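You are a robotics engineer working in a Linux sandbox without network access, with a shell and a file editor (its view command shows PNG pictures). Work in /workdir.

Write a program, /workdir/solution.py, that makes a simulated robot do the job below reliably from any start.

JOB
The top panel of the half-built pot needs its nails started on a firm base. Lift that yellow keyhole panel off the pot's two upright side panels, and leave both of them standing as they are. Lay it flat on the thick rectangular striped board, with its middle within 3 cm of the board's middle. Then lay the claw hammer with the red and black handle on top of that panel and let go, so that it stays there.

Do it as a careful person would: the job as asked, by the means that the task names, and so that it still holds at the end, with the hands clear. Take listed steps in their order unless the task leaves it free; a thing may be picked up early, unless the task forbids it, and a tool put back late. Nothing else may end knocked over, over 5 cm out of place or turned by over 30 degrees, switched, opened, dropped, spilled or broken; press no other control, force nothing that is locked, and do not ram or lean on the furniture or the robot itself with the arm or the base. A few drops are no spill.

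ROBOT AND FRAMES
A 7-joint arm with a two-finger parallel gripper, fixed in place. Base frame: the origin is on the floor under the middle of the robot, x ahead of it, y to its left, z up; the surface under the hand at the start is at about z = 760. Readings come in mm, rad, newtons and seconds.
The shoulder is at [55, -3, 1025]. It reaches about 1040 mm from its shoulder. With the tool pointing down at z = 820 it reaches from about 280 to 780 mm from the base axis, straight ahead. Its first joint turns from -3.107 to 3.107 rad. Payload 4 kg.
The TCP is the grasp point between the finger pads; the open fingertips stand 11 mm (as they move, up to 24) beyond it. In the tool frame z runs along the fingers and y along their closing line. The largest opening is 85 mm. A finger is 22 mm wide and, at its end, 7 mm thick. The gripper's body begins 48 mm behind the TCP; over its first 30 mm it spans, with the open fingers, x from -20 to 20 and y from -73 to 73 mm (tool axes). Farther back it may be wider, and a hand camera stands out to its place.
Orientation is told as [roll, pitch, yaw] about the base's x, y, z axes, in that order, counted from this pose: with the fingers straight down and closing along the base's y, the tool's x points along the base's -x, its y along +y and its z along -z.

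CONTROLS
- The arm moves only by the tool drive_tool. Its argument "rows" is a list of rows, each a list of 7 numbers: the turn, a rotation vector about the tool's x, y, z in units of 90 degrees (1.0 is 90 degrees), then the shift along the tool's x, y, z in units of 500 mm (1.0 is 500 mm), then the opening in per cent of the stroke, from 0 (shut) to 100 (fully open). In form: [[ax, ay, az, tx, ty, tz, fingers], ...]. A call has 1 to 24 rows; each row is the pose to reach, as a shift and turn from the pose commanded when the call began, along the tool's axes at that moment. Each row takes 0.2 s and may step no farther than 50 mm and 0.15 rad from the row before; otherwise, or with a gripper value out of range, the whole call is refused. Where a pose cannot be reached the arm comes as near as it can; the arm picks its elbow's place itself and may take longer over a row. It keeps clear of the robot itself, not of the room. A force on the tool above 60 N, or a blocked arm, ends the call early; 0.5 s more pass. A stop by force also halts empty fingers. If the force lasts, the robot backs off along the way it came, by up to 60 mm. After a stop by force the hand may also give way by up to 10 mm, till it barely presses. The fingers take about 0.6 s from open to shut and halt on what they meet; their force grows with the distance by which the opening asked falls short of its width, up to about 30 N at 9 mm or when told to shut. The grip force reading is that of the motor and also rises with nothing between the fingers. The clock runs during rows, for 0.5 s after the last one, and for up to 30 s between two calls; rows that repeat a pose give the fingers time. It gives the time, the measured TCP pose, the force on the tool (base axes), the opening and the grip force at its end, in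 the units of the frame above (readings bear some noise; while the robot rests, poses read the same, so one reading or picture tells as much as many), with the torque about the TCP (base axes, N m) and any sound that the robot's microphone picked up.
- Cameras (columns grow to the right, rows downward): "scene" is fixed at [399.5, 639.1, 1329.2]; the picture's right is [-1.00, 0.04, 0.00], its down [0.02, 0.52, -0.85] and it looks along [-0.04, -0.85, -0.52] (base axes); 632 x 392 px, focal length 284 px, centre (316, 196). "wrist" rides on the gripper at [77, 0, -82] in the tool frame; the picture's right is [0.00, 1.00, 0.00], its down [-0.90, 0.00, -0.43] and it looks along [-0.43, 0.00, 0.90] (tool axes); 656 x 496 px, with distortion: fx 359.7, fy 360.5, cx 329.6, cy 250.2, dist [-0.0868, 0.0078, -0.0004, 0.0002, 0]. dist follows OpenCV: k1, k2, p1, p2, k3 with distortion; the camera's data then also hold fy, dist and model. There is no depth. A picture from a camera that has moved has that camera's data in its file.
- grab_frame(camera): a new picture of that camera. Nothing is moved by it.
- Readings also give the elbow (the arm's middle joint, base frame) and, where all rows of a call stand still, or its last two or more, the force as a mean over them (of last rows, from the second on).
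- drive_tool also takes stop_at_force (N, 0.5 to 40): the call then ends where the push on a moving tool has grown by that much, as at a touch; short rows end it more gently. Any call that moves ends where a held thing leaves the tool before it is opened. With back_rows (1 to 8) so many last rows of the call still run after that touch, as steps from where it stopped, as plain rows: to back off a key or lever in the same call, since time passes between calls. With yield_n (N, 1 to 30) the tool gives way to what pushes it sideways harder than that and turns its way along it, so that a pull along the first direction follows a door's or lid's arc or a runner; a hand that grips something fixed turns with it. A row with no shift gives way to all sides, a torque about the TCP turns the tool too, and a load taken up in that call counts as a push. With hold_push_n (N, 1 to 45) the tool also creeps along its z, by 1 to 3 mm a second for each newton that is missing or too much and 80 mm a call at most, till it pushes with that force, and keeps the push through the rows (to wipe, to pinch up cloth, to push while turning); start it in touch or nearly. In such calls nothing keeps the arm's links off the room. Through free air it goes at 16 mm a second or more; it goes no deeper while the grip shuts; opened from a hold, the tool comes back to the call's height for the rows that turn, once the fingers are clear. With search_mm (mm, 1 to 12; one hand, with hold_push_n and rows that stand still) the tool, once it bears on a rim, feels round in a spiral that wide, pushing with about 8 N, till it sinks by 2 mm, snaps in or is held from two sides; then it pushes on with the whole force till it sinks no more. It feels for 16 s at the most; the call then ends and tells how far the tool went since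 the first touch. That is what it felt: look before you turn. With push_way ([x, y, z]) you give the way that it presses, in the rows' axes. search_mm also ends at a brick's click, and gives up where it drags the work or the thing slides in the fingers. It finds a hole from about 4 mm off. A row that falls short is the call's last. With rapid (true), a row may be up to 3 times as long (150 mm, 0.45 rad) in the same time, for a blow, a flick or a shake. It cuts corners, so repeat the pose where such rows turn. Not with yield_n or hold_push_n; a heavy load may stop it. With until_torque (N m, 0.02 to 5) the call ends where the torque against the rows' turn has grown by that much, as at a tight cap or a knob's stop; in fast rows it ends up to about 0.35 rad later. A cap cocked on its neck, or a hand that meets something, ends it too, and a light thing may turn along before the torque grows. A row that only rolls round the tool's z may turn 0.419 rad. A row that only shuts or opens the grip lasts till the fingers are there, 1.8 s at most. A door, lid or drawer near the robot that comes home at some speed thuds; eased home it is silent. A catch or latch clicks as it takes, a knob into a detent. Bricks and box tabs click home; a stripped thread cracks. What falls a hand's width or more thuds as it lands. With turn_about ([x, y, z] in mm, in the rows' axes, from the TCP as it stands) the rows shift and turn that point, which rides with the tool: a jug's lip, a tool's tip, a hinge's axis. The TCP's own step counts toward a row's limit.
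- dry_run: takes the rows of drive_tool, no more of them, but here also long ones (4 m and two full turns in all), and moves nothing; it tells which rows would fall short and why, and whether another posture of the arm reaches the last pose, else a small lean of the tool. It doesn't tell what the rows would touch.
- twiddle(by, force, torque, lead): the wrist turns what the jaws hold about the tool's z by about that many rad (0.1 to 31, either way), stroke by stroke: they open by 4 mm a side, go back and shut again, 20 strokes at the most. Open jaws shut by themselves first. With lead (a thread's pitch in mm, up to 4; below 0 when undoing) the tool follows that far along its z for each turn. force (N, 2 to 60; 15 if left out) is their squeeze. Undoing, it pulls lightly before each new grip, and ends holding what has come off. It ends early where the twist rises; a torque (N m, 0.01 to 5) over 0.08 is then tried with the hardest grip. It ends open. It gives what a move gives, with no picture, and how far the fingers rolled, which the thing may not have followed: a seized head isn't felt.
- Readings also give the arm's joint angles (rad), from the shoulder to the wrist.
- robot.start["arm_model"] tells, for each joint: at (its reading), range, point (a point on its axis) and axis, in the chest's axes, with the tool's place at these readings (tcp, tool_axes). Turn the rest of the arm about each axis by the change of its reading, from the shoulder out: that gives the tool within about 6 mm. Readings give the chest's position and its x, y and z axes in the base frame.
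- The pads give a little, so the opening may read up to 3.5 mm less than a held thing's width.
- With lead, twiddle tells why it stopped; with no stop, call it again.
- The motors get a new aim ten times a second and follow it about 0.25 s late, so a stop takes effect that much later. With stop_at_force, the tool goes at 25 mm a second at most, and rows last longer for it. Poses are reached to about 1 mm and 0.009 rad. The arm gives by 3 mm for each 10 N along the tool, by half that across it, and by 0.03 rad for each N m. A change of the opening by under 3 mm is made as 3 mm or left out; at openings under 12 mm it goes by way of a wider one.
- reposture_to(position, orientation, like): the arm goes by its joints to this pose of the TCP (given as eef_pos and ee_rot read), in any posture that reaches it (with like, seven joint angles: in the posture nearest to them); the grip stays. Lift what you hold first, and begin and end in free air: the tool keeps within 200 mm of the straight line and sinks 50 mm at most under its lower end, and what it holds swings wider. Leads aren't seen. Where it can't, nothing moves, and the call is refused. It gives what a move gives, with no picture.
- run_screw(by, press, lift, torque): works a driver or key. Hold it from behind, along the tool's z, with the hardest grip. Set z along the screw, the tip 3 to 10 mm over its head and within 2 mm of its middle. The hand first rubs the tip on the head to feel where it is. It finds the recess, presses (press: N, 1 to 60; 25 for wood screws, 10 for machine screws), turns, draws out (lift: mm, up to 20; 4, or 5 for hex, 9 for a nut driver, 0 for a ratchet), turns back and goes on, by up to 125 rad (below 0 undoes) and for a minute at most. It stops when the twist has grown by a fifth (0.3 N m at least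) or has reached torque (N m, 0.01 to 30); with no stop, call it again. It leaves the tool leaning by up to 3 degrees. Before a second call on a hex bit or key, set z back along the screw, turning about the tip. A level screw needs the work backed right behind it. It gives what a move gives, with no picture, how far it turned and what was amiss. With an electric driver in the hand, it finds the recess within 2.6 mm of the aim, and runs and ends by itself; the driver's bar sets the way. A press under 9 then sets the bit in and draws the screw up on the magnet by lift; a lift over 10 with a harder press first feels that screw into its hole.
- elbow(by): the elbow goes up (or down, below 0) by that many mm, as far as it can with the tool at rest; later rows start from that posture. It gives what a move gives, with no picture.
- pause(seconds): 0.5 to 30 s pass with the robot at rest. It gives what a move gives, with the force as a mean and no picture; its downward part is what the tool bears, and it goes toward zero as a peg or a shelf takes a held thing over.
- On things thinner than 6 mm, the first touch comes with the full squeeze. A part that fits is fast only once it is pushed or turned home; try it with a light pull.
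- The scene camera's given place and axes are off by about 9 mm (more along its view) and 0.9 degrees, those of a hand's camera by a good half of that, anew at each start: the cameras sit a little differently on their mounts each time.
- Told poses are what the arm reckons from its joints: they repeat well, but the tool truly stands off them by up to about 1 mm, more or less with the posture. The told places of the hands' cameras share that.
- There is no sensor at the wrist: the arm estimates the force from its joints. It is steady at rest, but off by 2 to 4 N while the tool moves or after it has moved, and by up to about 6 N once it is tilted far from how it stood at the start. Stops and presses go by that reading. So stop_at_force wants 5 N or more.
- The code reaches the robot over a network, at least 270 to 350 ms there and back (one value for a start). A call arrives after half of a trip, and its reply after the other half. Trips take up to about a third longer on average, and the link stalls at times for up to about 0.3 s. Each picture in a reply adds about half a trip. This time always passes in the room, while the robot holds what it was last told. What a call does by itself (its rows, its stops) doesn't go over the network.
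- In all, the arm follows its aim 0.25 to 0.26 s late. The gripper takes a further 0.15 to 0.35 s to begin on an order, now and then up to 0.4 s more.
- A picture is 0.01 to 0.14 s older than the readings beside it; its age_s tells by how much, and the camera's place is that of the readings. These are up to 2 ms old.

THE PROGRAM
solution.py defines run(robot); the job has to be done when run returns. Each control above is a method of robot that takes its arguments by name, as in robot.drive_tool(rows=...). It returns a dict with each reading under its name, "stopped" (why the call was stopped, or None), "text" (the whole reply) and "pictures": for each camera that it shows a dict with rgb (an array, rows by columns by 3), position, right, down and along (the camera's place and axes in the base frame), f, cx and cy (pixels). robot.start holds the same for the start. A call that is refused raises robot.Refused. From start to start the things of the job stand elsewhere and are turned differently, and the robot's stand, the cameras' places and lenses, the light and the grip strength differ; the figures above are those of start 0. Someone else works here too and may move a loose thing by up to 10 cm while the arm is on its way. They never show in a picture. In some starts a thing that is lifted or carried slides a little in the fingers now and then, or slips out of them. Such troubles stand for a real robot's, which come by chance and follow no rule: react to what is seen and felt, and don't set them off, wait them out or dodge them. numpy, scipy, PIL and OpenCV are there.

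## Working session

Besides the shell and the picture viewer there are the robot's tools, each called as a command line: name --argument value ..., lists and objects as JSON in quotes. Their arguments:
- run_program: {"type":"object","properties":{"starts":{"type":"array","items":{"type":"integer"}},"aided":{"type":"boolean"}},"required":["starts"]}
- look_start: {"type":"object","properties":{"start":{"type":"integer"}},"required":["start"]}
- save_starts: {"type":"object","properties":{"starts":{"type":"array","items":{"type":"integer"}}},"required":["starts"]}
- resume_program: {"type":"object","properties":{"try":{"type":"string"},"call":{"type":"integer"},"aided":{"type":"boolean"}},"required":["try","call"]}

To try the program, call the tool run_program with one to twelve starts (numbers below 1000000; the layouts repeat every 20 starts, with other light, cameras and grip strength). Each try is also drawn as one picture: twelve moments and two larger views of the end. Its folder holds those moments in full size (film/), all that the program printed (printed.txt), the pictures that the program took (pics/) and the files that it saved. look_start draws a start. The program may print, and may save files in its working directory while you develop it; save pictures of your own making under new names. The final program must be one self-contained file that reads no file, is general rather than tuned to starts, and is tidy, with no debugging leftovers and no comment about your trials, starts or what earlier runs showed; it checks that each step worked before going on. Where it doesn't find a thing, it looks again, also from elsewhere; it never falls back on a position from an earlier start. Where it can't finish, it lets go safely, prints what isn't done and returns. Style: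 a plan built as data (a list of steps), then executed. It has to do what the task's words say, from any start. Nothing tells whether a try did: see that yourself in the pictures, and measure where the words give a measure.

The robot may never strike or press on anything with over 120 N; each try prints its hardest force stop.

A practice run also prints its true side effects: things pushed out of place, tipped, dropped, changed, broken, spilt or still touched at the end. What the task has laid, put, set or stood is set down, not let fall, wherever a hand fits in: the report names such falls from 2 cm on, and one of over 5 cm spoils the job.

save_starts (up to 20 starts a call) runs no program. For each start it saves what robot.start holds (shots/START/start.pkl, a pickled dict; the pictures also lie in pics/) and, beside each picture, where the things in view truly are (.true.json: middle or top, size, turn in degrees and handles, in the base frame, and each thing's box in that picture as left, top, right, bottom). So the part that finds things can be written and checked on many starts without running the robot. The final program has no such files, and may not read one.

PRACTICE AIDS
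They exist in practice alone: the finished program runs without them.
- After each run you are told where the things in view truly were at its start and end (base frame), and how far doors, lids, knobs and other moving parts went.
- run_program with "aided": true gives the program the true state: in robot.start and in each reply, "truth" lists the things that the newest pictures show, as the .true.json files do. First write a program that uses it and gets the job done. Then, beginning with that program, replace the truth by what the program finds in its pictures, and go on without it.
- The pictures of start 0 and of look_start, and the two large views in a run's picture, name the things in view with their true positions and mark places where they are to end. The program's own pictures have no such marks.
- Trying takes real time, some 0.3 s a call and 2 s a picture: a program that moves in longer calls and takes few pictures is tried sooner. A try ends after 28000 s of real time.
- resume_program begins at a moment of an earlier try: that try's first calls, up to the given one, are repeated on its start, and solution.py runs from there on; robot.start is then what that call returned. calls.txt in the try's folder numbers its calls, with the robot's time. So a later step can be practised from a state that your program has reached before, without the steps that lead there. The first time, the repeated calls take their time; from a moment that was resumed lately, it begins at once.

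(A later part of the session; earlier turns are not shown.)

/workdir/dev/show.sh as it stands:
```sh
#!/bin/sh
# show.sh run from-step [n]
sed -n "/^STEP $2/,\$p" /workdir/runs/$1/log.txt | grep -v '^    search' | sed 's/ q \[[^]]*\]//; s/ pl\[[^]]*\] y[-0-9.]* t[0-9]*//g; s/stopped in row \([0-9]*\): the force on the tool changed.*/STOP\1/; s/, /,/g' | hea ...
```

run_program --starts '[0,1,2,3,4,5,6,7,8,9,10,11]' --aided true

```text
start 0: the program ran to its end; ended at 264 s after 109 calls; force stops 0; side effects: none; picture: runs/013_start0/film.png
truly, at the start (base frame, mm): drilled keyhole panel middle [812.0, -177.0, 836.0], turned 38.0 degrees; scrap board middle [468.0, 134.0, 772.0], turned -94.0 degrees; claw hammer middle [593.0, -238.0, 773.0], turned -123.0 degrees; plain panel middle [841.0, -146.0, 798.0], turned 123.0 degrees; plain panel middle [776.0, -197.0, 798.0], turned 133.0 degrees; drill trigger middle [399.0, -479.0, 785.0], slid to -0.0 (shut 0.0, open 8.0); electric drill middle [410.0, -472.0, 784.0], turned -8.0 degrees
truly, at the end (base frame, mm): drilled keyhole panel middle [467.0, 133.0, 790.0], turned 86.0 degrees; scrap board middle [468.0, 134.0, 772.0], turned -94.0 degrees; claw hammer middle [480.0, 125.0, 807.0], turned -5.0 degrees; plain panel middle [841.0, -146.0, 798.0], turned 123.0 degrees; plain panel middle [776.0, -197.0, 798.0], turned 133.0 degrees; wooden pot middle [572.0, 303.0, 841.0], turned -88.0 degrees; wooden pot middle [673.0, 318.0, 842.0], turned -89.0 degrees; wooden pot middle [664.0, 422.0, 841.0], turned -88.0 degrees
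truly, parts that move: drill trigger slides from 0 (shut) to 8 (open) mm: -0 at the start, -0 to -0 on the way, -0 at the end; drill chuck turns from 0 (shut) to 360 (open) degrees: -0 at the start, -0 to -0 on the way, -0 at the end; pliers handle turns from 0 (shut) to 30 (open) degrees: 0 at the start, 0 to 0 on the way, 0 at the end
fault 0 ('board', 0.5)
lay the panel on the board: it slipped out of the fingers
Done: the panel lies on the board and the hammer on the panel.

start 1: the program ran to its end; ended at 224 s after 89 calls; force stops 0; side effects: none; picture: runs/013_start1/film.png
truly, at the start (base frame, mm): drilled keyhole panel middle [812.0, -227.0, 836.0], turned 38.0 degrees; scrap board middle [510.0, -35.0, 772.0], turned 22.0 degrees; claw hammer middle [593.0, -288.0, 773.0], turned -123.0 degrees; plain panel middle [841.0, -196.0, 798.0], turned 123.0 degrees; plain panel middle [776.0, -247.0, 798.0], turned 133.0 degrees; wooden pot middle [572.0, 253.0, 841.0], turned -88.0 degrees; wooden pot middle [673.0, 268.0, 842.0], turned -89.0 degrees; wooden pot middle [664.0, 372.0, 841.0], turned -88.0 degrees; wooden pot middle [665.0, 475.0, 841.0], turned 2.0 degrees; wooden pot middle [810.0, 264.0, 841.0], turned -86.0 degrees; wooden pot middle [787.0, 381.0, 842.0], turned -85.0 degrees
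truly, at the end (base frame, mm): drilled keyhole panel middle [510.0, -34.0, 790.0], turned -157.0 degrees; scrap board middle [510.0, -35.0, 772.0], turned 22.0 degrees; claw hammer middle [512.0, -19.0, 807.0], turned 111.0 degrees; plain panel middle [841.0, -196.0, 798.0], turned 123.0 degrees; plain panel middle [776.0, -247.0, 798.0], turned 133.0 degrees; wooden pot middle [572.0, 253.0, 841.0], turned -88.0 degrees; wooden pot middle [673.0, 268.0, 842.0], turned -89.0 degrees; drilled keyhole panel middle [821.0, 61.0, 799.0], turned -118.0 degrees
truly, parts that move: drill trigger slides from 0 (shut) to 8 (open) mm: -0 at the start, -0 to -0 on the way, -0 at the end
fault 1 ('board', 3.0)
Done: the panel lies on the board and the hammer on the panel.

start 2: the program ran to its end; ended at 185 s after 82 calls; force stops 0; side effects: none; picture: runs/013_start2/film.png
truly, at the start (base frame, mm): drilled keyhole panel middle [812.0, -177.0, 836.0], turned 38.0 degrees; scrap board middle [455.0, 35.0, 772.0], turned 114.0 degrees; claw hammer middle [593.0, -238.0, 773.0], turned -123.0 degrees; plain panel middle [841.0, -146.0, 798.0], turned 123.0 degrees; plain panel middle [776.0, -197.0, 798.0], turned 133.0 degrees; drill trigger middle [399.0, -479.0, 785.0], slid to -0.0 (shut 0.0, open 8.0); electric drill middle [410.0, -472.0, 784.0], turned -8.0 degrees; drill chuck middle [500.0, -544.0, 791.0], turned to -0.0 degrees (shut 0.0, open 360.0)
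truly, at the end (base frame, mm): drilled keyhole panel middle [453.0, 34.0, 790.0], turned 114.0 degrees; scrap board middle [455.0, 35.0, 772.0], turned 114.0 degrees; claw hammer middle [466.0, 32.0, 807.0], turned 23.0 degrees; plain panel middle [841.0, -146.0, 798.0], turned 123.0 degrees; plain panel middle [776.0, -197.0, 798.0], turned 133.0 degrees; wooden pot middle [572.0, 303.0, 841.0], turned -88.0 degrees; wooden pot middle [673.0, 318.0, 842.0], turned -89.0 degrees
truly, parts that move: drill trigger slides from 0 (shut) to 8 (open) mm: -0 at the start, -0 to -0 on the way, -0 at the end; drill chuck turns from 0 (shut) to 360 (open) degrees: -0 at the start, -0 to -0 on the way, -0 at the end
fault 2 ('pot', 1.5)
lift the panel: the panel is no longer where it was seen
Done: the panel lies on the board and the hammer on the panel.

start 3: the program ran to its end; ended at 206 s after 84 calls; force stops 0; side effects: none; picture: runs/013_start3/film.png
truly, at the start (base frame, mm): drilled keyhole panel middle [862.0, -127.0, 836.0], turned 38.0 degrees; scrap board middle [579.0, 54.0, 772.0], turned 163.0 degrees; claw hammer middle [643.0, -188.0, 773.0], turned -123.0 degrees; plain panel middle [891.0, -96.0, 798.0], turned 123.0 degrees; plain panel middle [826.0, -147.0, 798.0], turned 133.0 degrees; tool drawer middle [455.0, 130.0, 636.0], slid to 0.0 (shut 0.0, open 300.0); wooden pot middle [622.0, 353.0, 841.0], turned -88.0 degrees
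truly, at the end (base frame, mm): drilled keyhole panel middle [579.0, 54.0, 790.0], turned 163.0 degrees; scrap board middle [579.0, 54.0, 772.0], turned 163.0 degrees; claw hammer middle [590.0, 61.0, 807.0], turned 71.0 degrees; plain panel middle [891.0, -96.0, 798.0], turned 123.0 degrees; plain panel middle [826.0, -147.0, 798.0], turned 133.0 degrees; wooden pot middle [622.0, 353.0, 841.0], turned -88.0 degrees; tool drawer middle [455.0, 130.0, 636.0], slid to 0.0 (shut 0.0, open 300.0); wooden pot middle [723.0, 368.0, 842.0], turned -89.0 degrees; drilled keyhole panel middle [871.0, 161.0, 799.0], turned -118.0 degrees; rubber mat middle [878.0, 57.0, 761.0], turned -90.0 degrees
truly, parts that move: tool drawer slides from 0 (shut) to 300 (open) mm: 0 at the start, 0 to 0 on the way, 0 at the end; drill chuck turns from 0 (shut) to 360 (open) degrees: -0 at the start, -0 to -0 on the way, -0 at the end; drill trigger slides from 0 (shut) to 8 (open) mm: -0 at the start, -0 to -0 on the way, -0 at the end; pliers handle turns from 0 (shut) to 30 (open) degrees: 0 at the start, 0 to 0 on the way, 0 at the end
fault 3 ('hammer', 2.0)
lift the hammer: the hammer is no longer where it was seen
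Done: the panel lies on the board and the hammer on the panel.

start 4: the program ran to its end; ended at 187 s after 78 calls; force stops 0; side effects: none; picture: runs/013_start4/film.png
truly, at the start (base frame, mm): drilled keyhole panel middle [862.0, 23.0, 836.0], turned 38.0 degrees; scrap board middle [569.0, 188.0, 772.0], turned -70.0 degrees; claw hammer middle [643.0, -38.0, 773.0], turned -123.0 degrees; plain panel middle [891.0, 54.0, 798.0], turned 123.0 degrees; plain panel middle [826.0, 3.0, 798.0], turned 133.0 degrees; wooden pot middle [622.0, 503.0, 841.0], turned -88.0 degrees
truly, at the end (base frame, mm): drilled keyhole panel middle [571.0, 188.0, 790.0], turned 111.0 degrees; scrap board middle [569.0, 188.0, 772.0], turned -70.0 degrees; claw hammer middle [586.0, 186.0, 807.0], turned 19.0 degrees; plain panel middle [891.0, 54.0, 798.0], turned 123.0 degrees; plain panel middle [826.0, 3.0, 798.0], turned 133.0 degrees; wooden pot middle [622.0, 503.0, 841.0], turned -88.0 degrees; nail middle [772.0, -91.0, 763.0], turned -3.0 degrees
truly, parts that move: drill trigger slides from 0 (shut) to 8 (open) mm: -0 at the start, -0 to -0 on the way, -0 at the end; drill chuck turns from 0 (shut) to 360 (open) degrees: -0 at the start, -0 to -0 on the way, -0 at the end
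fault 4 ('hammer', -1.0)
lift the hammer: the hammer is no longer where it was seen
Done: the panel lies on the board and the hammer on the panel.

start 5: the program ran to its end; ended at 196 s after 83 calls; force stops 0; side effects: none; picture: runs/013_start5/film.png
truly, at the start (base frame, mm): drilled keyhole panel middle [812.0, -177.0, 836.0], turned 38.0 degrees; scrap board middle [448.0, 100.0, 772.0], turned 104.0 degrees; claw hammer middle [593.0, -238.0, 773.0], turned -123.0 degrees; plain panel middle [841.0, -146.0, 798.0], turned 123.0 degrees; plain panel middle [776.0, -197.0, 798.0], turned 133.0 degrees; drill trigger middle [399.0, -479.0, 785.0], slid to -0.0 (shut 0.0, open 8.0); electric drill middle [410.0, -472.0, 784.0], turned -8.0 degrees; drill chuck middle [500.0, -544.0, 791.0], turned to -0.0 degrees (shut 0.0, open 360.0)
truly, at the end (base frame, mm): drilled keyhole panel middle [450.0, 100.0, 790.0], turned 104.0 degrees; scrap board middle [448.0, 100.0, 772.0], turned 104.0 degrees; claw hammer middle [462.0, 96.0, 807.0], turned 12.0 degrees; plain panel middle [841.0, -146.0, 798.0], turned 123.0 degrees; plain panel middle [776.0, -197.0, 798.0], turned 133.0 degrees; wooden pot middle [572.0, 303.0, 841.0], turned -88.0 degrees; wooden pot middle [673.0, 318.0, 842.0], turned -89.0 degrees; tool drawer middle [405.0, 80.0, 636.0], slid to 0.0 (shut 0.0, open 300.0); drilled keyhole panel middle [821.0, 111.0, 799.0], turned -118.0 degrees; drilled keyhole panel middle [843.0, 138.0, 793.0], turned -109.0 degrees
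truly, parts that move: drill trigger slides from 0 (shut) to 8 (open) mm: -0 at the start, -0 to -0 on the way, -0 at the end; drill chuck turns from 0 (shut) to 360 (open) degrees: -0 at the start, -0 to -0 on the way, -0 at the end; pliers handle turns from 0 (shut) to 30 (open) degrees: 0 at the start, 0 to 0 on the way, 0 at the end; tool drawer slides from 0 (shut) to 300 (open) mm: 0 at the start, 0 to 0 on the way, 0 at the end
fault 5 ('both', 0.3)
Done: the panel lies on the board and the hammer on the panel.

start 6: the program ran to its end; ended at 272 s after 119 calls; force stops 0; side effects: none; picture: runs/013_start6/film.png
truly, at the start (base frame, mm): drilled keyhole panel middle [862.0, -227.0, 836.0], turned 38.0 degrees; scrap board middle [598.0, -106.0, 772.0], turned 91.0 degrees; claw hammer middle [643.0, -288.0, 773.0], turned -123.0 degrees; plain panel middle [891.0, -196.0, 798.0], turned 123.0 degrees; plain panel middle [826.0, -247.0, 798.0], turned 133.0 degrees; drill trigger middle [449.0, -529.0, 785.0], slid to -0.0 (shut 0.0, open 8.0); electric drill middle [460.0, -522.0, 784.0], turned -8.0 degrees; drill chuck middle [550.0, -594.0, 791.0], turned to -0.0 degrees (shut 0.0, open 360.0)
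truly, at the end (base frame, mm): drilled keyhole panel middle [600.0, -106.0, 790.0], turned 91.0 degrees; scrap board middle [598.0, -106.0, 772.0], turned 91.0 degrees; claw hammer middle [518.0, -60.0, 805.0], turned 1.0 degrees; plain panel middle [891.0, -196.0, 798.0], turned 123.0 degrees; plain panel middle [826.0, -247.0, 798.0], turned 133.0 degrees; wooden pot middle [622.0, 253.0, 841.0], turned -88.0 degrees; wooden pot middle [723.0, 268.0, 842.0], turned -89.0 degrees; drilled keyhole panel middle [871.0, 61.0, 799.0], turned -118.0 degrees; rubber mat middle [878.0, -44.0, 761.0], turned -90.0 degrees; drilled keyhole panel middle [893.0, 88.0, 793.0], turned -109.0 degrees
truly, parts that move: drill trigger slides from 0 (shut) to 8 (open) mm: -0 at the start, -0 to -0 on the way, -0 at the end; drill chuck turns from 0 (shut) to 360 (open) degrees: -0 at the start, -0 to -0 on the way, -0 at the end; pliers handle turns from 0 (shut) to 30 (open) degrees: 0 at the start, 0 to 0 on the way, 0 at the end
fault 6 ('both', 2.5)
check the result: the hammer is not on the panel
lift the hammer: the hammer is no longer where it was seen
lift the hammer: the hammer is no longer where it was seen
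lift the hammer: the hammer is no longer where it was seen
lift the hammer: the hammer is no longer where it was seen
Not done: lift the hammer, lay the hammer on the panel, check the result

start 7: the program ran to its end; ended at 243 s after 101 calls; force stops 0; side effects: none; picture: runs/013_start7/film.png
truly, at the start (base frame, mm): drilled keyhole panel middle [862.0, -277.0, 836.0], turned 38.0 degrees; scrap board middle [568.0, 45.0, 772.0], turned 72.0 degrees; claw hammer middle [643.0, -338.0, 773.0], turned -123.0 degrees; plain panel middle [891.0, -246.0, 798.0], turned 123.0 degrees; plain panel middle [826.0, -297.0, 798.0], turned 133.0 degrees; wooden pot middle [622.0, 203.0, 841.0], turned -88.0 degrees
truly, at the end (base frame, mm): drilled keyhole panel middle [568.0, 45.0, 790.0], turned 73.0 degrees; scrap board middle [568.0, 45.0, 772.0], turned 72.0 degrees; claw hammer middle [575.0, 33.0, 807.0], turned -19.0 degrees; plain panel middle [891.0, -246.0, 798.0], turned 123.0 degrees; plain panel middle [826.0, -297.0, 798.0], turned 133.0 degrees; wooden pot middle [622.0, 203.0, 841.0], turned -88.0 degrees; wooden pot middle [723.0, 218.0, 842.0], turned -89.0 degrees; wooden pot middle [714.0, 322.0, 841.0], turned -88.0 degrees; drilled keyhole panel middle [871.0, 11.0, 799.0], turned -118.0 degrees; wooden pot middle [860.0, 214.0, 841.0], turned -86.0 degrees
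truly, parts that move: drill trigger slides from 0 (shut) to 8 (open) mm: -0 at the start, -0 to -0 on the way, -0 at the end; drill chuck turns from 0 (shut) to 360 (open) degrees: -0 at the start, -0 to -0 on the way, -0 at the end
fault 7 ('pdrop', 0.55)
lay the panel on the board: it slipped out of the fingers
Done: the panel lies on the board and the hammer on the panel.

start 8: the program ran to its end; ended at 245 s after 102 calls; force stops 0; side effects: work panel was dropped, not set down; drilled keyhole panel was let fall 9 cm into its place; picture: runs/013_start8/film.png
truly, at the start (base frame, mm): drilled keyhole panel middle [812.0, -327.0, 836.0], turned 38.0 degrees; scrap board middle [501.0, -171.0, 772.0], turned 115.0 degrees; claw hammer middle [593.0, -388.0, 773.0], turned -123.0 degrees; plain panel middle [841.0, -296.0, 798.0], turned 123.0 degrees; plain panel middle [776.0, -347.0, 798.0], turned 133.0 degrees; wooden pot middle [572.0, 153.0, 841.0], turned -88.0 degrees; wooden pot middle [673.0, 168.0, 842.0], turned -89.0 degrees; wooden pot middle [664.0, 272.0, 841.0], turned -88.0 degrees; wooden pot middle [810.0, 164.0, 841.0], turned -86.0 degrees; wooden pot middle [665.0, 375.0, 841.0], turned 2.0 degrees
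truly, at the end (base frame, mm): drilled keyhole panel middle [503.0, -171.0, 790.0], turned 116.0 degrees; scrap board middle [501.0, -171.0, 772.0], turned 115.0 degrees; claw hammer middle [519.0, -173.0, 807.0], turned 25.0 degrees; plain panel middle [841.0, -296.0, 798.0], turned 123.0 degrees; plain panel middle [776.0, -347.0, 798.0], turned 133.0 degrees; wooden pot middle [572.0, 153.0, 841.0], turned -88.0 degrees; wooden pot middle [673.0, 168.0, 842.0], turned -89.0 degrees
truly, parts that move: drill trigger slides from 0 (shut) to 8 (open) mm: -0 at the start, -0 to -0 on the way, -0 at the end; drill chuck turns from 0 (shut) to 360 (open) degrees: -0 at the start, -0 to -0 on the way, -0 at the end
fault 8 ('pdrop', 0.9)
lay the panel on the board: it slipped out of the fingers
Done: the panel lies on the board and the hammer on the panel.

start 9: the program ran to its end; ended at 228 s after 97 calls; force stops 0; side effects: none; picture: runs/013_start9/film.png
truly, at the start (base frame, mm): drilled keyhole panel middle [862.0, -127.0, 836.0], turned 38.0 degrees; scrap board middle [485.0, 16.0, 772.0], turned 80.0 degrees; claw hammer middle [643.0, -188.0, 773.0], turned -123.0 degrees; plain panel middle [891.0, -96.0, 798.0], turned 123.0 degrees; plain panel middle [826.0, -147.0, 798.0], turned 133.0 degrees
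truly, at the end (base frame, mm): drilled keyhole panel middle [486.0, 15.0, 790.0], turned 110.0 degrees; scrap board middle [485.0, 16.0, 772.0], turned 80.0 degrees; claw hammer middle [501.0, 11.0, 807.0], turned 20.0 degrees; plain panel middle [891.0, -96.0, 798.0], turned 123.0 degrees; plain panel middle [826.0, -147.0, 798.0], turned 133.0 degrees; tool drawer middle [455.0, 130.0, 636.0], slid to 0.0 (shut 0.0, open 300.0); wooden pot middle [622.0, 353.0, 841.0], turned -88.0 degrees
truly, parts that move: tool drawer slides from 0 (shut) to 300 (open) mm: 0 at the start, 0 to 0 on the way, 0 at the end; drill chuck turns from 0 (shut) to 360 (open) degrees: -0 at the start, -0 to -0 on the way, -0 at the end; drill trigger slides from 0 (shut) to 8 (open) mm: -0 at the start, -0 to -0 on the way, -0 at the end; pliers handle turns from 0 (shut) to 30 (open) degrees: 0 at the start, 0 to 0 on the way, 0 at the end
fault 9 ('hdrop', 0.0)
lay the hammer on the panel: it slipped out of the fingers
Done: the panel lies on the board and the hammer on the panel.

start 10: the program ran to its end; ended at 232 s after 95 calls; force stops 0; side effects: none; picture: runs/013_start10/film.png
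truly, at the start (base frame, mm): drilled keyhole panel middle [862.0, -327.0, 836.0], turned 38.0 degrees; scrap board middle [532.0, -119.0, 772.0], turned 116.0 degrees; claw hammer middle [643.0, -388.0, 773.0], turned -123.0 degrees; plain panel middle [891.0, -296.0, 798.0], turned 123.0 degrees; plain panel middle [826.0, -347.0, 798.0], turned 133.0 degrees; wooden pot middle [622.0, 153.0, 841.0], turned -88.0 degrees; wooden pot middle [723.0, 168.0, 842.0], turned -89.0 degrees
truly, at the end (base frame, mm): drilled keyhole panel middle [534.0, -119.0, 790.0], turned 117.0 degrees; scrap board middle [532.0, -119.0, 772.0], turned 116.0 degrees; claw hammer middle [547.0, -121.0, 807.0], turned 25.0 degrees; plain panel middle [891.0, -296.0, 798.0], turned 123.0 degrees; plain panel middle [826.0, -347.0, 798.0], turned 133.0 degrees; wooden pot middle [622.0, 153.0, 841.0], turned -88.0 degrees; wooden pot middle [723.0, 168.0, 842.0], turned -89.0 degrees
truly, parts that move: drill trigger slides from 0 (shut) to 8 (open) mm: -0 at the start, -0 to -0 on the way, -0 at the end
fault 10 ('hdrop', 0.5)
lay the hammer on the panel: it slipped out of the fingers
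Done: the panel lies on the board and the hammer on the panel.

start 11: the program ran to its end; ended at 240 s after 96 calls; force stops 0; side effects: none; picture: runs/013_start11/film.png
truly, at the start (base frame, mm): drilled keyhole panel middle [812.0, -227.0, 836.0], turned 38.0 degrees; scrap board middle [546.0, 84.0, 772.0], turned -79.0 degrees; claw hammer middle [593.0, -288.0, 773.0], turned -123.0 degrees; plain panel middle [841.0, -196.0, 798.0], turned 123.0 degrees; plain panel middle [776.0, -247.0, 798.0], turned 133.0 degrees; drill trigger middle [399.0, -529.0, 785.0], slid to -0.0 (shut 0.0, open 8.0); electric drill middle [410.0, -522.0, 784.0], turned -8.0 degrees; drill chuck middle [500.0, -594.0, 791.0], turned to -0.0 degrees (shut 0.0, open 360.0)
truly, at the end (base frame, mm): drilled keyhole panel middle [544.0, 92.0, 790.0], turned 100.0 degrees; scrap board middle [546.0, 84.0, 772.0], turned -79.0 degrees; claw hammer middle [554.0, 86.0, 807.0], turned 9.0 degrees; plain panel middle [841.0, -196.0, 798.0], turned 123.0 degrees; plain panel middle [776.0, -247.0, 798.0], turned 133.0 degrees; wooden pot middle [572.0, 253.0, 841.0], turned -88.0 degrees; wooden pot middle [673.0, 268.0, 842.0], turned -89.0 degrees; wooden pot middle [664.0, 372.0, 841.0], turned -88.0 degrees; drilled keyhole panel middle [821.0, 61.0, 799.0], turned -118.0 degrees; wooden pot middle [810.0, 264.0, 841.0], turned -86.0 degrees; drilled keyhole panel middle [843.0, 88.0, 793.0], turned -109.0 degrees; rubber mat middle [828.0, -43.0, 761.0], turned -90.0 degrees; drilled keyhole panel middle [864.0, 89.0, 783.0], turned -111.0 degrees
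truly, parts that move: drill trigger slides from 0 (shut) to 8 (open) mm: -0 at the start, -0 to -0 on the way, -0 at the end; drill chuck turns from 0 (shut) to 360 (open) degrees: -0 at the start, -0 to -0 on the way, -0 at the end
fault 11 ('hdrop', 0.95)
lay the hammer on the panel: it slipped out of the fingers
Done: the panel lies on the board and the hammer on the panel.
```

```bash
cd /workdir && dev/show.sh 013_start0 "lift the panel" 75; echo ======; dev/show.sh 013_start6 "lay the hammer" 90
```

```text
STEP lift the panel
  #24 drive n3 t62  [402.9,122.3,1011.8] [ 0.    0.3  -2.82] F [0.0,-2.4,0.7] M [0.34,-0.21,0.19] w 47.1  
  #25 drive n22 t67  [787.8,-200.4,978.1] [-0.01  0.26  2.32] F [0.1,0.4,2.0] M [-0.05,-0.06,0.05] w 47.1  
  #26 drive n10 t70 10.0 [799.7,-204.8,936.9] [-0.    0.27  2.32] F [-1.0,-0.1,1.5] M [0.02,-0.26,0.13] w 47.1  
  #27 pic10 dr[812,-177,836] y38.0 t10 sc[468,134,772] y-94.0 t0 cl[593,-238,773] y-123.0 t3
    refit [ 813.  -177.4  841.4] y37.9 t9.6 s0.97/0.78
  #28 drive n11 t74 10.0 [794.1,-198.4,887.0] [-0.02  0.27  2.31] F [-0.1,-1.0,1.5] M [0.14,-0.16,0.14] w 47.1  
  #29 pic11 dr[812,-177,836] y38.0 t10 sc[468,134,772] y-94.0 t0 cl[593,-238,773] y-123.0 t3
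    refit [ 813.1 -177.7  841.5] y37.7 t9.6 s1.00/0.73
  #30 drive n3 t76 10.0 [792.3,-196.8,871.6] [-0.02  0.27  2.31] F [-0.1,-0.5,2.1] M [0.05,-0.12,0.09] w 47.1  
  #31 drive n13 t80 5.0 [791.6,-195.1,855.9] [-0.02  0.27  2.31] F [-1.1,-1.3,1.4] M [0.33,-0.29,0.17] w 47.1  
  #32 drive n3 t81  [791.6,-195.1,856.2] [-0.02  0.27  2.31] F [-1.1,-1.3,1.6] M [0.33,-0.27,0.18] w 36.1  
  #33 drive n7 t84  [790.9,-195.2,876.3] [-0.02  0.27  2.31] F [-0.8,-0.7,-1.2] M [0.11,-0.27,-0.07] w 36.1  
  #34 drive n3 t85  [791.2,-194.6,904.6] [-0.02  0.27  2.31] F [1.6,1.2,-0.4] M [-0.14,0.01,-0.01] w 36.1  
STEP lay the panel on the board
  #35 drive n24 t91  [554.4,138.4,904.0] [-0.    0.44 -2.83] F [0.9,-2.9,-0.5] M [0.34,-0.06,0.19] w 35.2  
  #36 drive n4 t93  [547.9,148.7,904.1] [-0.    0.44 -2.83] F [-1.7,-0.6,1.3] M [0.06,-0.39,0.11] w 35.2  
  #37 drive n17 t97 10.0 [548.1,151.1,821.3] [ 0.    0.44 -2.83] F [-0.8,-0.6,-0.1] M [0.04,-0.31,0.26] w 34.7  
  #38 pic12 dr[531,175,797] y105.0 t3 sc[468,134,772] y-94.0 t0 cl[593,-238,773] y-123.0 t3 dr[845,183,781] y-77.0 t10
    refit_held_panel [531.6 174.5 801.9] y104.6 t3.1 s1.00/0.33
    refit [554.8 189.9 785. ] y89.8 t0.0 s0.45/0.57
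  #39 drive n11 t101  [548.2,150.9,979.9] [ 0.    0.44 -2.83] F [-0.1,-1.8,-0.2] M [0.18,-0.11,0.02] w 34.7  
  #40 drive n15 t105  [499.2,-37.8,1076.3] [ 0.    0.44 -2.83] F [0.3,-0.5,-1.3] M [0.15,-0.11,-0.04] w 34.5  
  #41 pic13 dr[478,-15,1049] y105.0 t2 sc[468,134,772] y-94.0 t0 cl[593,-238,773] y-123.0 t3
    refit_held_panel [ 478.3  -15.3 1054.3] y104.5 t2.3 s0.89/0.33
    spot_board None
  #42 drive n8 t109  [503.0,11.1,986.4] [ 0.    0.44 -2.83] F [0.7,-1.2,0.2] M [0.17,0.01,0.23] w 34.5  
  #43 pic14 dr[482,34,959] y105.0 t2 sc[468,134,772] y-94.0 t0 cl[593,-238,773] y-123.0 t3 dr[845,183,781] y-77.0 t10
    refit_held_panel [482.3  33.7 963.9] y104.4 t2.4 s0.84/0.33
    spot_board None
  #44 drive n21 t113  [448.4,187.4,985.5] [ 0.    0.44 -2.84] F [0.5,-1.8,0.4] M [0.27,-0.15,0.15] w 0.0 stopped in row 12: the held thing left the tool; the commanded pose is now the measured on 
SETBACK lay the panel on the board Setback('it slipped out of the fingers')
  #45 drive n3 t115  [448.4,187.5,985.6] [ 0.    0.44 -2.84] F [1.0,-1.5,0.1] M [0.23,-0.12,0.13] w 10.8  
  #46 drive n8 t118  [448.0,187.6,1020.3] [ 0.    0.44 -2.84] F [-0.5,-1.4,-1.8] M [0.19,-0.45,-0.02] w 10.8  
STEP find the panel
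  #47 drive n3 t120  [448.0,187.6,1020.1] [ 0.    0.44 -2.84] F [-0.5,-1.5,-1.9] M [0.18,-0.45,-0.03] w 85.1  
  #48 repos n0 t123  [448.1,187.6,1020.2] [ 0.    0.44 -2.83] F [-0.7,-0.5,2.3] M [-0.03,-0.22,-0.08] w 85.1  
  #49 drive n5 t125  [363.9,182.3,1011.0] [ 0.    0.3  -2.62] F [0.4,-0.4,1.0] M [0.13,-0.04,0.16] w 85.1  
  #50 pic15 dr[404,196,790] y126.0 t0 sc[468,134,772] y-94.0 t0 cl[593,-238,773] y-123.0 t3
    refit [427.5 208.4 789.5] y104.3 t17.1 s0.14/1.00
    spot_panel [404.  196.2 794.3] y126.3 t1.2
STEP find the board
  #51 drive n6 t130  [484.5,163.7,1012.2] [-0.   0.3 -2.8] F [-1.4,-0.6,0.4] M [0.06,-0.29,0.13] w 85.1  
  #52 pic16 dr[404,196,790] y126.0 t0 sc[468,134,772] y-94.0 t0 cl[593,-238,773] y-123.0 t3 dr[845,183,781] y-77.0 t10
    spot_board [468.4 134.6 785. ] y85.8 t0.0
STEP lift the panel
  #53 drive n3 t133  [484.2,163.9,1012.4] [-0.    0.3  -2.79] F [-1.3,-0.6,0.4] M [0.07,-0.27,0.14] w 47.1  
  #54 drive n8 t135  [417.5,173.2,979.4] [ 0.02  0.43 -2.41] F [-0.4,-0.5,-0.6] M [0.18,-0.28,0.18] w 47.1  
  #55 drive n18 t140 10.0 [417.6,174.0,890.9] [ 0.02  0.44 -2.41] F [-0.7,-0.8,1.1] M [0.06,-0.32,0.14] w 47.1  
  #56 pic17 dr[404,196,790] y126.0 t0 sc[468,134,772] y-94.0 t0 cl[593,-238,773] y-123.0 t3 dr[845,183,781] y-77.0 t10
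    refit [404.1 195.7 794.9] y126.3 t0.4 s1.00/0.78
  #57 drive n11 t143 10.0 [418.7,171.9,840.3] [-0.    0.44 -2.41] F [-2.5,-1.1,1.1] M [0.15,-0.38,0.12] w 47.1  
  #58 pic18 dr[404,196,790] y126.0 t0 sc[468,134,772] y-94.0 t0 cl[593,-238,773] y-123.0 t3 dr[845,183,781] y-77.0 t10
    refit [404.3 195.4 794.8] y126.4 t0.5 s0.90/0.72
  #59 drive n3 t146 10.0 [418.7,172.9,825.0] [-0.01  0.43 -2.43] F [-0.3,-0.8,-0.3] M [0.04,-0.28,0.18] w 47.1  
  #60 drive n11 t149 5.0 [420.1,170.8,811.9] [-0.01  0.43 -2.43] F [-0.6,-1.7,-1.2] M [0.16,-0.26,0.12] w 47.1  
  #61 drive n3 t151  [420.1,170.9,812.2] [-0.01  0.43 -2.43] F [-0.6,-1.5,-0.9] M [0.09,-0.37,0.06] w 36.1  
  #62 drive n7 t153  [420.4,171.0,832.6] [-0.01  0.43 -2.43] F [-1.0,0.5,-0.1] M [-0.13,-0.27,-0.15] w 36.1  
  #63 drive n6 t155  [420.5,170.6,905.2] [-0.01  0.43 -2.43] F [0.2,0.4,0.8] M [-0.15,-0.15,-0.03] w 36.1  
STEP lay the panel on the board
  #64 drive n13 t159  [456.3,106.6,904.0] [-0.    0.43 -3.13] F [0.3,-0.2,0.5] M [0.03,0.1,0.07] w 36.1  
  #65 drive n16 t163 10.0 [456.4,105.7,824.9] [-0.    0.43 -3.13] F [-0.3,-1.2,0.8] M [0.12,-0.14,0.2] w 36.1  
  #66 pic19 dr[460,134,802] y86.0 t0 sc[468,134,772] y-94.0 t0 cl[593,-238,773] y-123.0 t3 dr[845,183,781] y-77.0 t10
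    refit_held_panel [459.9 132.7 806.2] y85.9 t1.1 s0.98/0.39
    refit [468.5 133.4 785. ] y85.7 t0.0 s1.00/0.54
  #67 drive n2 t166 10.0 [465.7,106.2,821.5] [ 0.01  0.42 -3.13] F [-0.2,0.1,-0.9] M [-0.12,-0.15,0.06] w 36.1  
  #68 drive n24 t168 5.0 [464.8,106.9,813.3] [ 0.01  0.43 -3.13] F [-0.5,-0.5,0.0] M [0.02,-0.18,0.12] w 36.1 STOP10
  #69 drive n3 t170  [465.1,106.8,813.3] [ 0.01  0.43 -3.13] F [-0.2,0.1,0.1] M [-0.11,-0.2,0.06] w 47.6  
  #70 drive n8 t173  [465.1,107.3,848.2] [ 0.01  0.43 -3.13] F [1.0,-2.0,1.2] M [0.19,-0.08,0.09] w 47.6  
STEP check the panel
  #71 drive n10 t176  [465.1,108.0,979.8] [ 0.02  0.43 -3.12] F [-0.4,0.3,1.3] M [-0.04,-0.18,-0.01] w 47.6  
  #72 drive n3 t178  [465.1,107.9,979.8] [ 0.02  0.43 -3.12] F [-0.3,0.3,1.2] M [-0.02,-0.19,0.02] w 85.1  
  #73 drive n6 t180  [401.3,119.6,1021.2] [ 0.    0.3  -2.83] F [-0.4,-0.6,0.0] M [0.16,-0.23,0.06] w 85.1  
  #74 pic20 dr[469,135,790] y86.0 t0 sc[468,134,772] y-94.0 t0 cl[593,-238,773] y-123.0 t3
    refit [469.  135.1 792.7] y86.0 t0.5 s0.99/1.00
======
STEP lay the hammer on the panel
  #67 drive n24 t164  [539.1,-174.9,906.3] [0.   0.01 3.05] F [1.0,-1.6,-4.0] M [0.31,0.09,0.16] w 22.5  
  #68 drive n12 t167  [498.7,-153.2,906.5] [ 0.    0.   -3.12] F [-0.8,-0.4,-3.1] M [0.19,-0.24,0.03] w 22.5  
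  #69 pic17 dr[599,-106,790] y91.0 t0 sc[598,-106,772] y91.0 t0 cl[545,-161,893] y0.0 t3
    refit [532.7 -56.8 806. ] y87.6 t1.2 s0.18/0.98
    spot_panel None
  #70 drive n8 t172  [493.6,-52.6,904.6] [ 0.    0.   -3.12] F [-0.3,-0.4,-3.5] M [0.03,-0.12,0.07] w 22.5  
  #71 drive n16 t176 10.0 [493.0,-53.4,829.3] [ 0.01  0.   -3.12] F [-0.5,0.1,-3.6] M [-0.02,-0.02,0.23] w 22.5  
  #72 drive n24 t180 5.0 [493.3,-53.3,815.5] [ 0.    0.   -3.11] F [-1.2,1.1,-3.2] M [-0.12,-0.17,0.23] w 22.5 STOP14
  #73 drive n3 t182  [493.5,-53.3,815.5] [ 0.    0.   -3.11] F [-1.1,1.0,-0.7] M [-0.13,-0.15,0.22] w 33.6  
  #74 drive n8 t184  [493.5,-53.5,850.3] [ 0.    0.   -3.11] F [-1.0,0.6,-0.1] M [0.01,0.01,0.0] w 33.6  
STEP check the result
  #75 drive n9 t187  [493.5,-53.1,980.2] [ 0.    0.   -3.11] F [-1.0,-1.1,-1.2] M [0.03,-0.02,-0.03] w 33.6  
  #76 drive n3 t189  [493.5,-53.1,980.1] [ 0.    0.   -3.12] F [-1.0,-1.0,-1.0] M [0.05,-0.07,0.0] w 84.8  
  #77 drive n6 t192  [443.1,-45.0,1023.3] [0.   0.3  3.03] F [-1.7,0.2,-1.0] M [-0.06,-0.34,0.04] w 84.8  
  #78 pic18 dr[600,-106,790] y91.0 t0 sc[598,-106,772] y91.0 t0 cl[518,-60,805] y1.0 t26
    spot_hammer [491.8 -52.4 798. ] y0.3 t0.0
  #79 drive n2 t193  [455.8,-44.1,1017.4] [0.   0.3  3.03] F [-1.7,0.0,-0.3] M [-0.21,-0.31,0.19] w 84.8  
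  #80 pic19 dr[600,-106,790] y91.0 t0 sc[598,-106,772] y91.0 t0 cl[518,-60,805] y1.0 t26
    refit [534.6 -48.6 812. ] y85.0 t14.2 s0.23/0.55
    spot_panel [ 601.9 -105.6  798.1] y90.9 t1.0
  #81 drive n2 t197  [454.1,-45.0,1006.4] [0.   0.3  3.03] F [-1.8,-0.5,0.3] M [0.0,-0.21,0.3] w 84.8  
  #82 pic20 dr[600,-106,790] y91.0 t0 sc[598,-106,772] y91.0 t0 cl[518,-60,805] y1.0 t26
    spot_board [ 600.6 -106.3  785. ] y90.8 t0.0
SETBACK check the result Setback('the hammer is not on the panel')
STEP find the hammer
  #83 drive n2 t199  [417.6,-43.5,1018.6] [0.01 0.3  3.03] F [-1.5,-0.2,0.2] M [-0.06,-0.25,0.2] w 84.8  
  #84 pic21 dr[600,-106,790] y91.0 t0 sc[598,-106,772] y91.0 t0 cl[518,-60,805] y1.0 t26
    spot_hammer [490.5 -52.4 808. ] y-0.0 t0.0
STEP lift the hammer
  #85 drive n3 t201  [417.9,-43.4,1018.6] [0.01 0.3  3.03] F [-1.6,-0.1,0.3] M [-0.07,-0.27,0.19] w 60.1  
  #86 drive n6 t203  [524.6,-53.2,980.4] [ 0.   -0.    3.14] F [-0.3,-0.6,-0.1] M [0.02,0.0,0.13] w 60.1  
  #87 drive n23 t209 10.0 [524.6,-52.1,866.8] [ 0.   -0.    3.14] F [-1.1,0.1,-0.6] M [0.06,-0.08,0.21] w 60.1  
  #88 pic22 dr[600,-106,790] y91.0 t0 sc[598,-106,772] y91.0 t0 cl[518,-60,805] y1.0 t26
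    spot_hammer [475.9 -51.8 773. ] y-0.1 t0.0
  #89 drive n8 t212 10.0 [509.7,-51.3,831.8] [ 0.   -0.    3.14] F [-0.1,-1.2,0.0] M [0.13,-0.01,0.34] w 60.1  
  #90 pic23 dr[600,-106,790] y91.0 t0 sc[598,-106,772] y91.0 t0 cl[518,-60,805] y1.0 t26
    spot_hammer None
SETBACK lift the hammer Setback('the hammer is no longer where it was seen')
  #91 drive n11 t215  [509.0,-50.9,980.3] [0.   0.   3.14] F [-0.5,0.0,0.0] M [-0.07,-0.05,-0.1] w 60.1  
STEP find the hammer
  #92 drive n3 t217  [509.0,-50.9,980.2] [0.   0.   3.14] F [-0.4,0.1,0.0] M [-0.07,-0.04,-0.1] w 84.8  
  #93 drive n4 t219  [435.3,-48.6,1002.4] [-0.    0.15  3.02] F [-0.2,0.2,-0.4] M [0.0,0.08,0.07] w 84.8  
  #94 pic24 dr[600,-106,790] y91.0 t0 sc[598,-106,772] y91.0 t0 cl[518,-60,805] y1.0 t26
    spot_hammer [491.6 -52.7 798. ] y1.0 t0.0
STEP lift the hammer
  #95 drive n3 t221  [435.7,-48.5,1002.3] [-0.    0.15  3.02] F [-0.2,0.2,-0.3] M [0.05,0.02,0.12] w 60.1  
  #96 drive n5 t223  [525.9,-51.2,980.1] [ 0.   -0.   -3.12] F [-1.6,-1.3,0.2] M [0.03,-0.2,0.18] w 60.1  
  #97 drive n24 t229 10.0 [525.3,-52.0,861.4] [ 0.    0.01 -3.13] F [-0.8,-1.4,-0.3] M [0.29,-0.13,0.38] w 60.1  
  #98 drive n1 t230 10.0 [525.6,-52.1,856.9] [ 0.    0.01 -3.13] F [-0.9,-1.8,-0.4] M [0.25,-0.12,0.21] w 60.1  
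  #99 pic25 dr[600,-106,790] y91.0 t0 sc[598,-106,772] y91.0 t0 cl[518,-60,805] y1.0 t26
    spot_hammer None
SETBACK lift the hammer Setback('the hammer is no longer where it was seen')
  #100 drive n9 t233  [526.3,-52.2,980.6] [ 0.    0.   -3.13] F [-0.7,-0.3,0.1] M [0.03,-0.16,-0.1] w 60.1  
STEP find the hammer
  #101 drive n3 t235  [526.3,-52.2,980.3] [ 0.    0.   -3.13] F [-0.7,-0.3,0.1] M [0.02,-0.16,-0.1] w 84.8  
  #102 drive n6 t237  [417.2,-44.9,1018.2] [-0.    0.3   3.02] F [-0.3,0.9,-0.9] M [-0.03,-0.03,-0.05] w 84.8  
  #103 pic26 dr[600,-106,790] y91.0 t0 sc[598,-106,772] y91.0 t0 cl[518,-60,805] y1.0 t26
    spot_hammer [490.7 -52.4 808. ] y0.4 t0.0
STEP lift the hammer
  #104 drive n3 t239  [417.4,-44.9,1018.3] [-0.    0.3   3.02] F [-0.1,0.9,-0.9] M [-0.03,-0.02,-0.06] w 60.1  
  #105 drive n6 t241  [525.1,-52.3,980.3] [ 0.    0.   -3.13] F [-2.6,-0.9,0.4] M [0.03,-0.38,0.09] w 60.1  
  #106 drive n23 t247 10.0 [524.7,-52.4,866.7] [ 0.    0.   -3.13] F [-0.3,-0.2,0.0] M [0.0,0.1,0.28] w 60.1  
  #107 pic27 dr[600,-106,790] y91.0 t0 sc[598,-106,772] y91.0 t0 cl[518,-60,805] y1.0 t26
    spot_hammer [476.1 -51.9 773. ] y-0.4 t0.0
  #108 drive n8 t250 10.0 [510.1,-51.5,832.1] [0.   0.   3.14] F [-0.5,-0.8,-0.8] M [0.18,-0.02,0.13] w 60.1  
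  #109 pic28 dr[600,-106,790] y91.0 t0 sc[598,-106,772] y91.0 t0 cl[518,-60,805] y1.0 t26
    spot_hammer None
SETBACK lift the hammer Setback('the hammer is no longer where it was seen')
  #110 drive n11 t253  [509.4,-51.9,980.1] [0.   0.   3.14] F [-1.1,-0.6,0.2] M [0.1,-0.09,-0.08] w 60.1  
STEP find the hammer
  #111 drive n3 t255  [509.3,-51.9,980.1] [0.   0.   3.14] F [-1.1,-0.5,0.1] M [0.09,-0.08,-0.08] w 84.8  
  #112 drive n4 t257  [436.3,-48.3,1002.3] [-0.    0.15  3.02] F [-0.9,-0.6,-0.6] M [0.16,-0.09,0.13] w 84.8  
  #113 pic29 dr[600,-106,790] y91.0 t0 sc[598,-106,772] y91.0 t0 cl[518,-60,805] y1.0 t26
    spot_hammer [491.8 -53.  798. ] y1.1 t0.0
STEP lift the hammer
  #114 drive n3 t260  [436.3,-48.3,1002.4] [-0.    0.15  3.01] F [-1.0,-0.4,-0.5] M [0.11,-0.16,0.13] w 60.1  
  #115 drive n5 t262  [525.7,-51.6,979.7] [ 0.    0.   -3.12] F [-0.7,-2.6,0.0] M [0.25,-0.07,0.07] w 60.1  
  #116 drive n24 t267 10.0 [525.3,-52.7,861.9] [ 0.   -0.   -3.12] F [-0.4,1.0,-0.5] M [-0.09,-0.09,0.27] w 60.1  
  #117 drive n1 t268 10.0 [525.9,-52.6,856.5] [ 0.   -0.   -3.12] F [-0.9,0.7,-0.7] M [-0.09,-0.05,0.23] w 60.1  
  #118 pic30 dr[600,-106,790] y91.0 t0 sc[598,-106,772] y91.0 t0 cl[518,-60,805] y1.0 t26
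    spot_hammer None
SETBACK lift the hammer Setback('the hammer is no longer where it was seen')
  #119 drive n9 t271  [525.3,-52.4,980.7] [ 0.    0.   -3.12] F [-0.8,-0.3,-0.4] M [0.05,-0.08,0.02] w 60.1  
```

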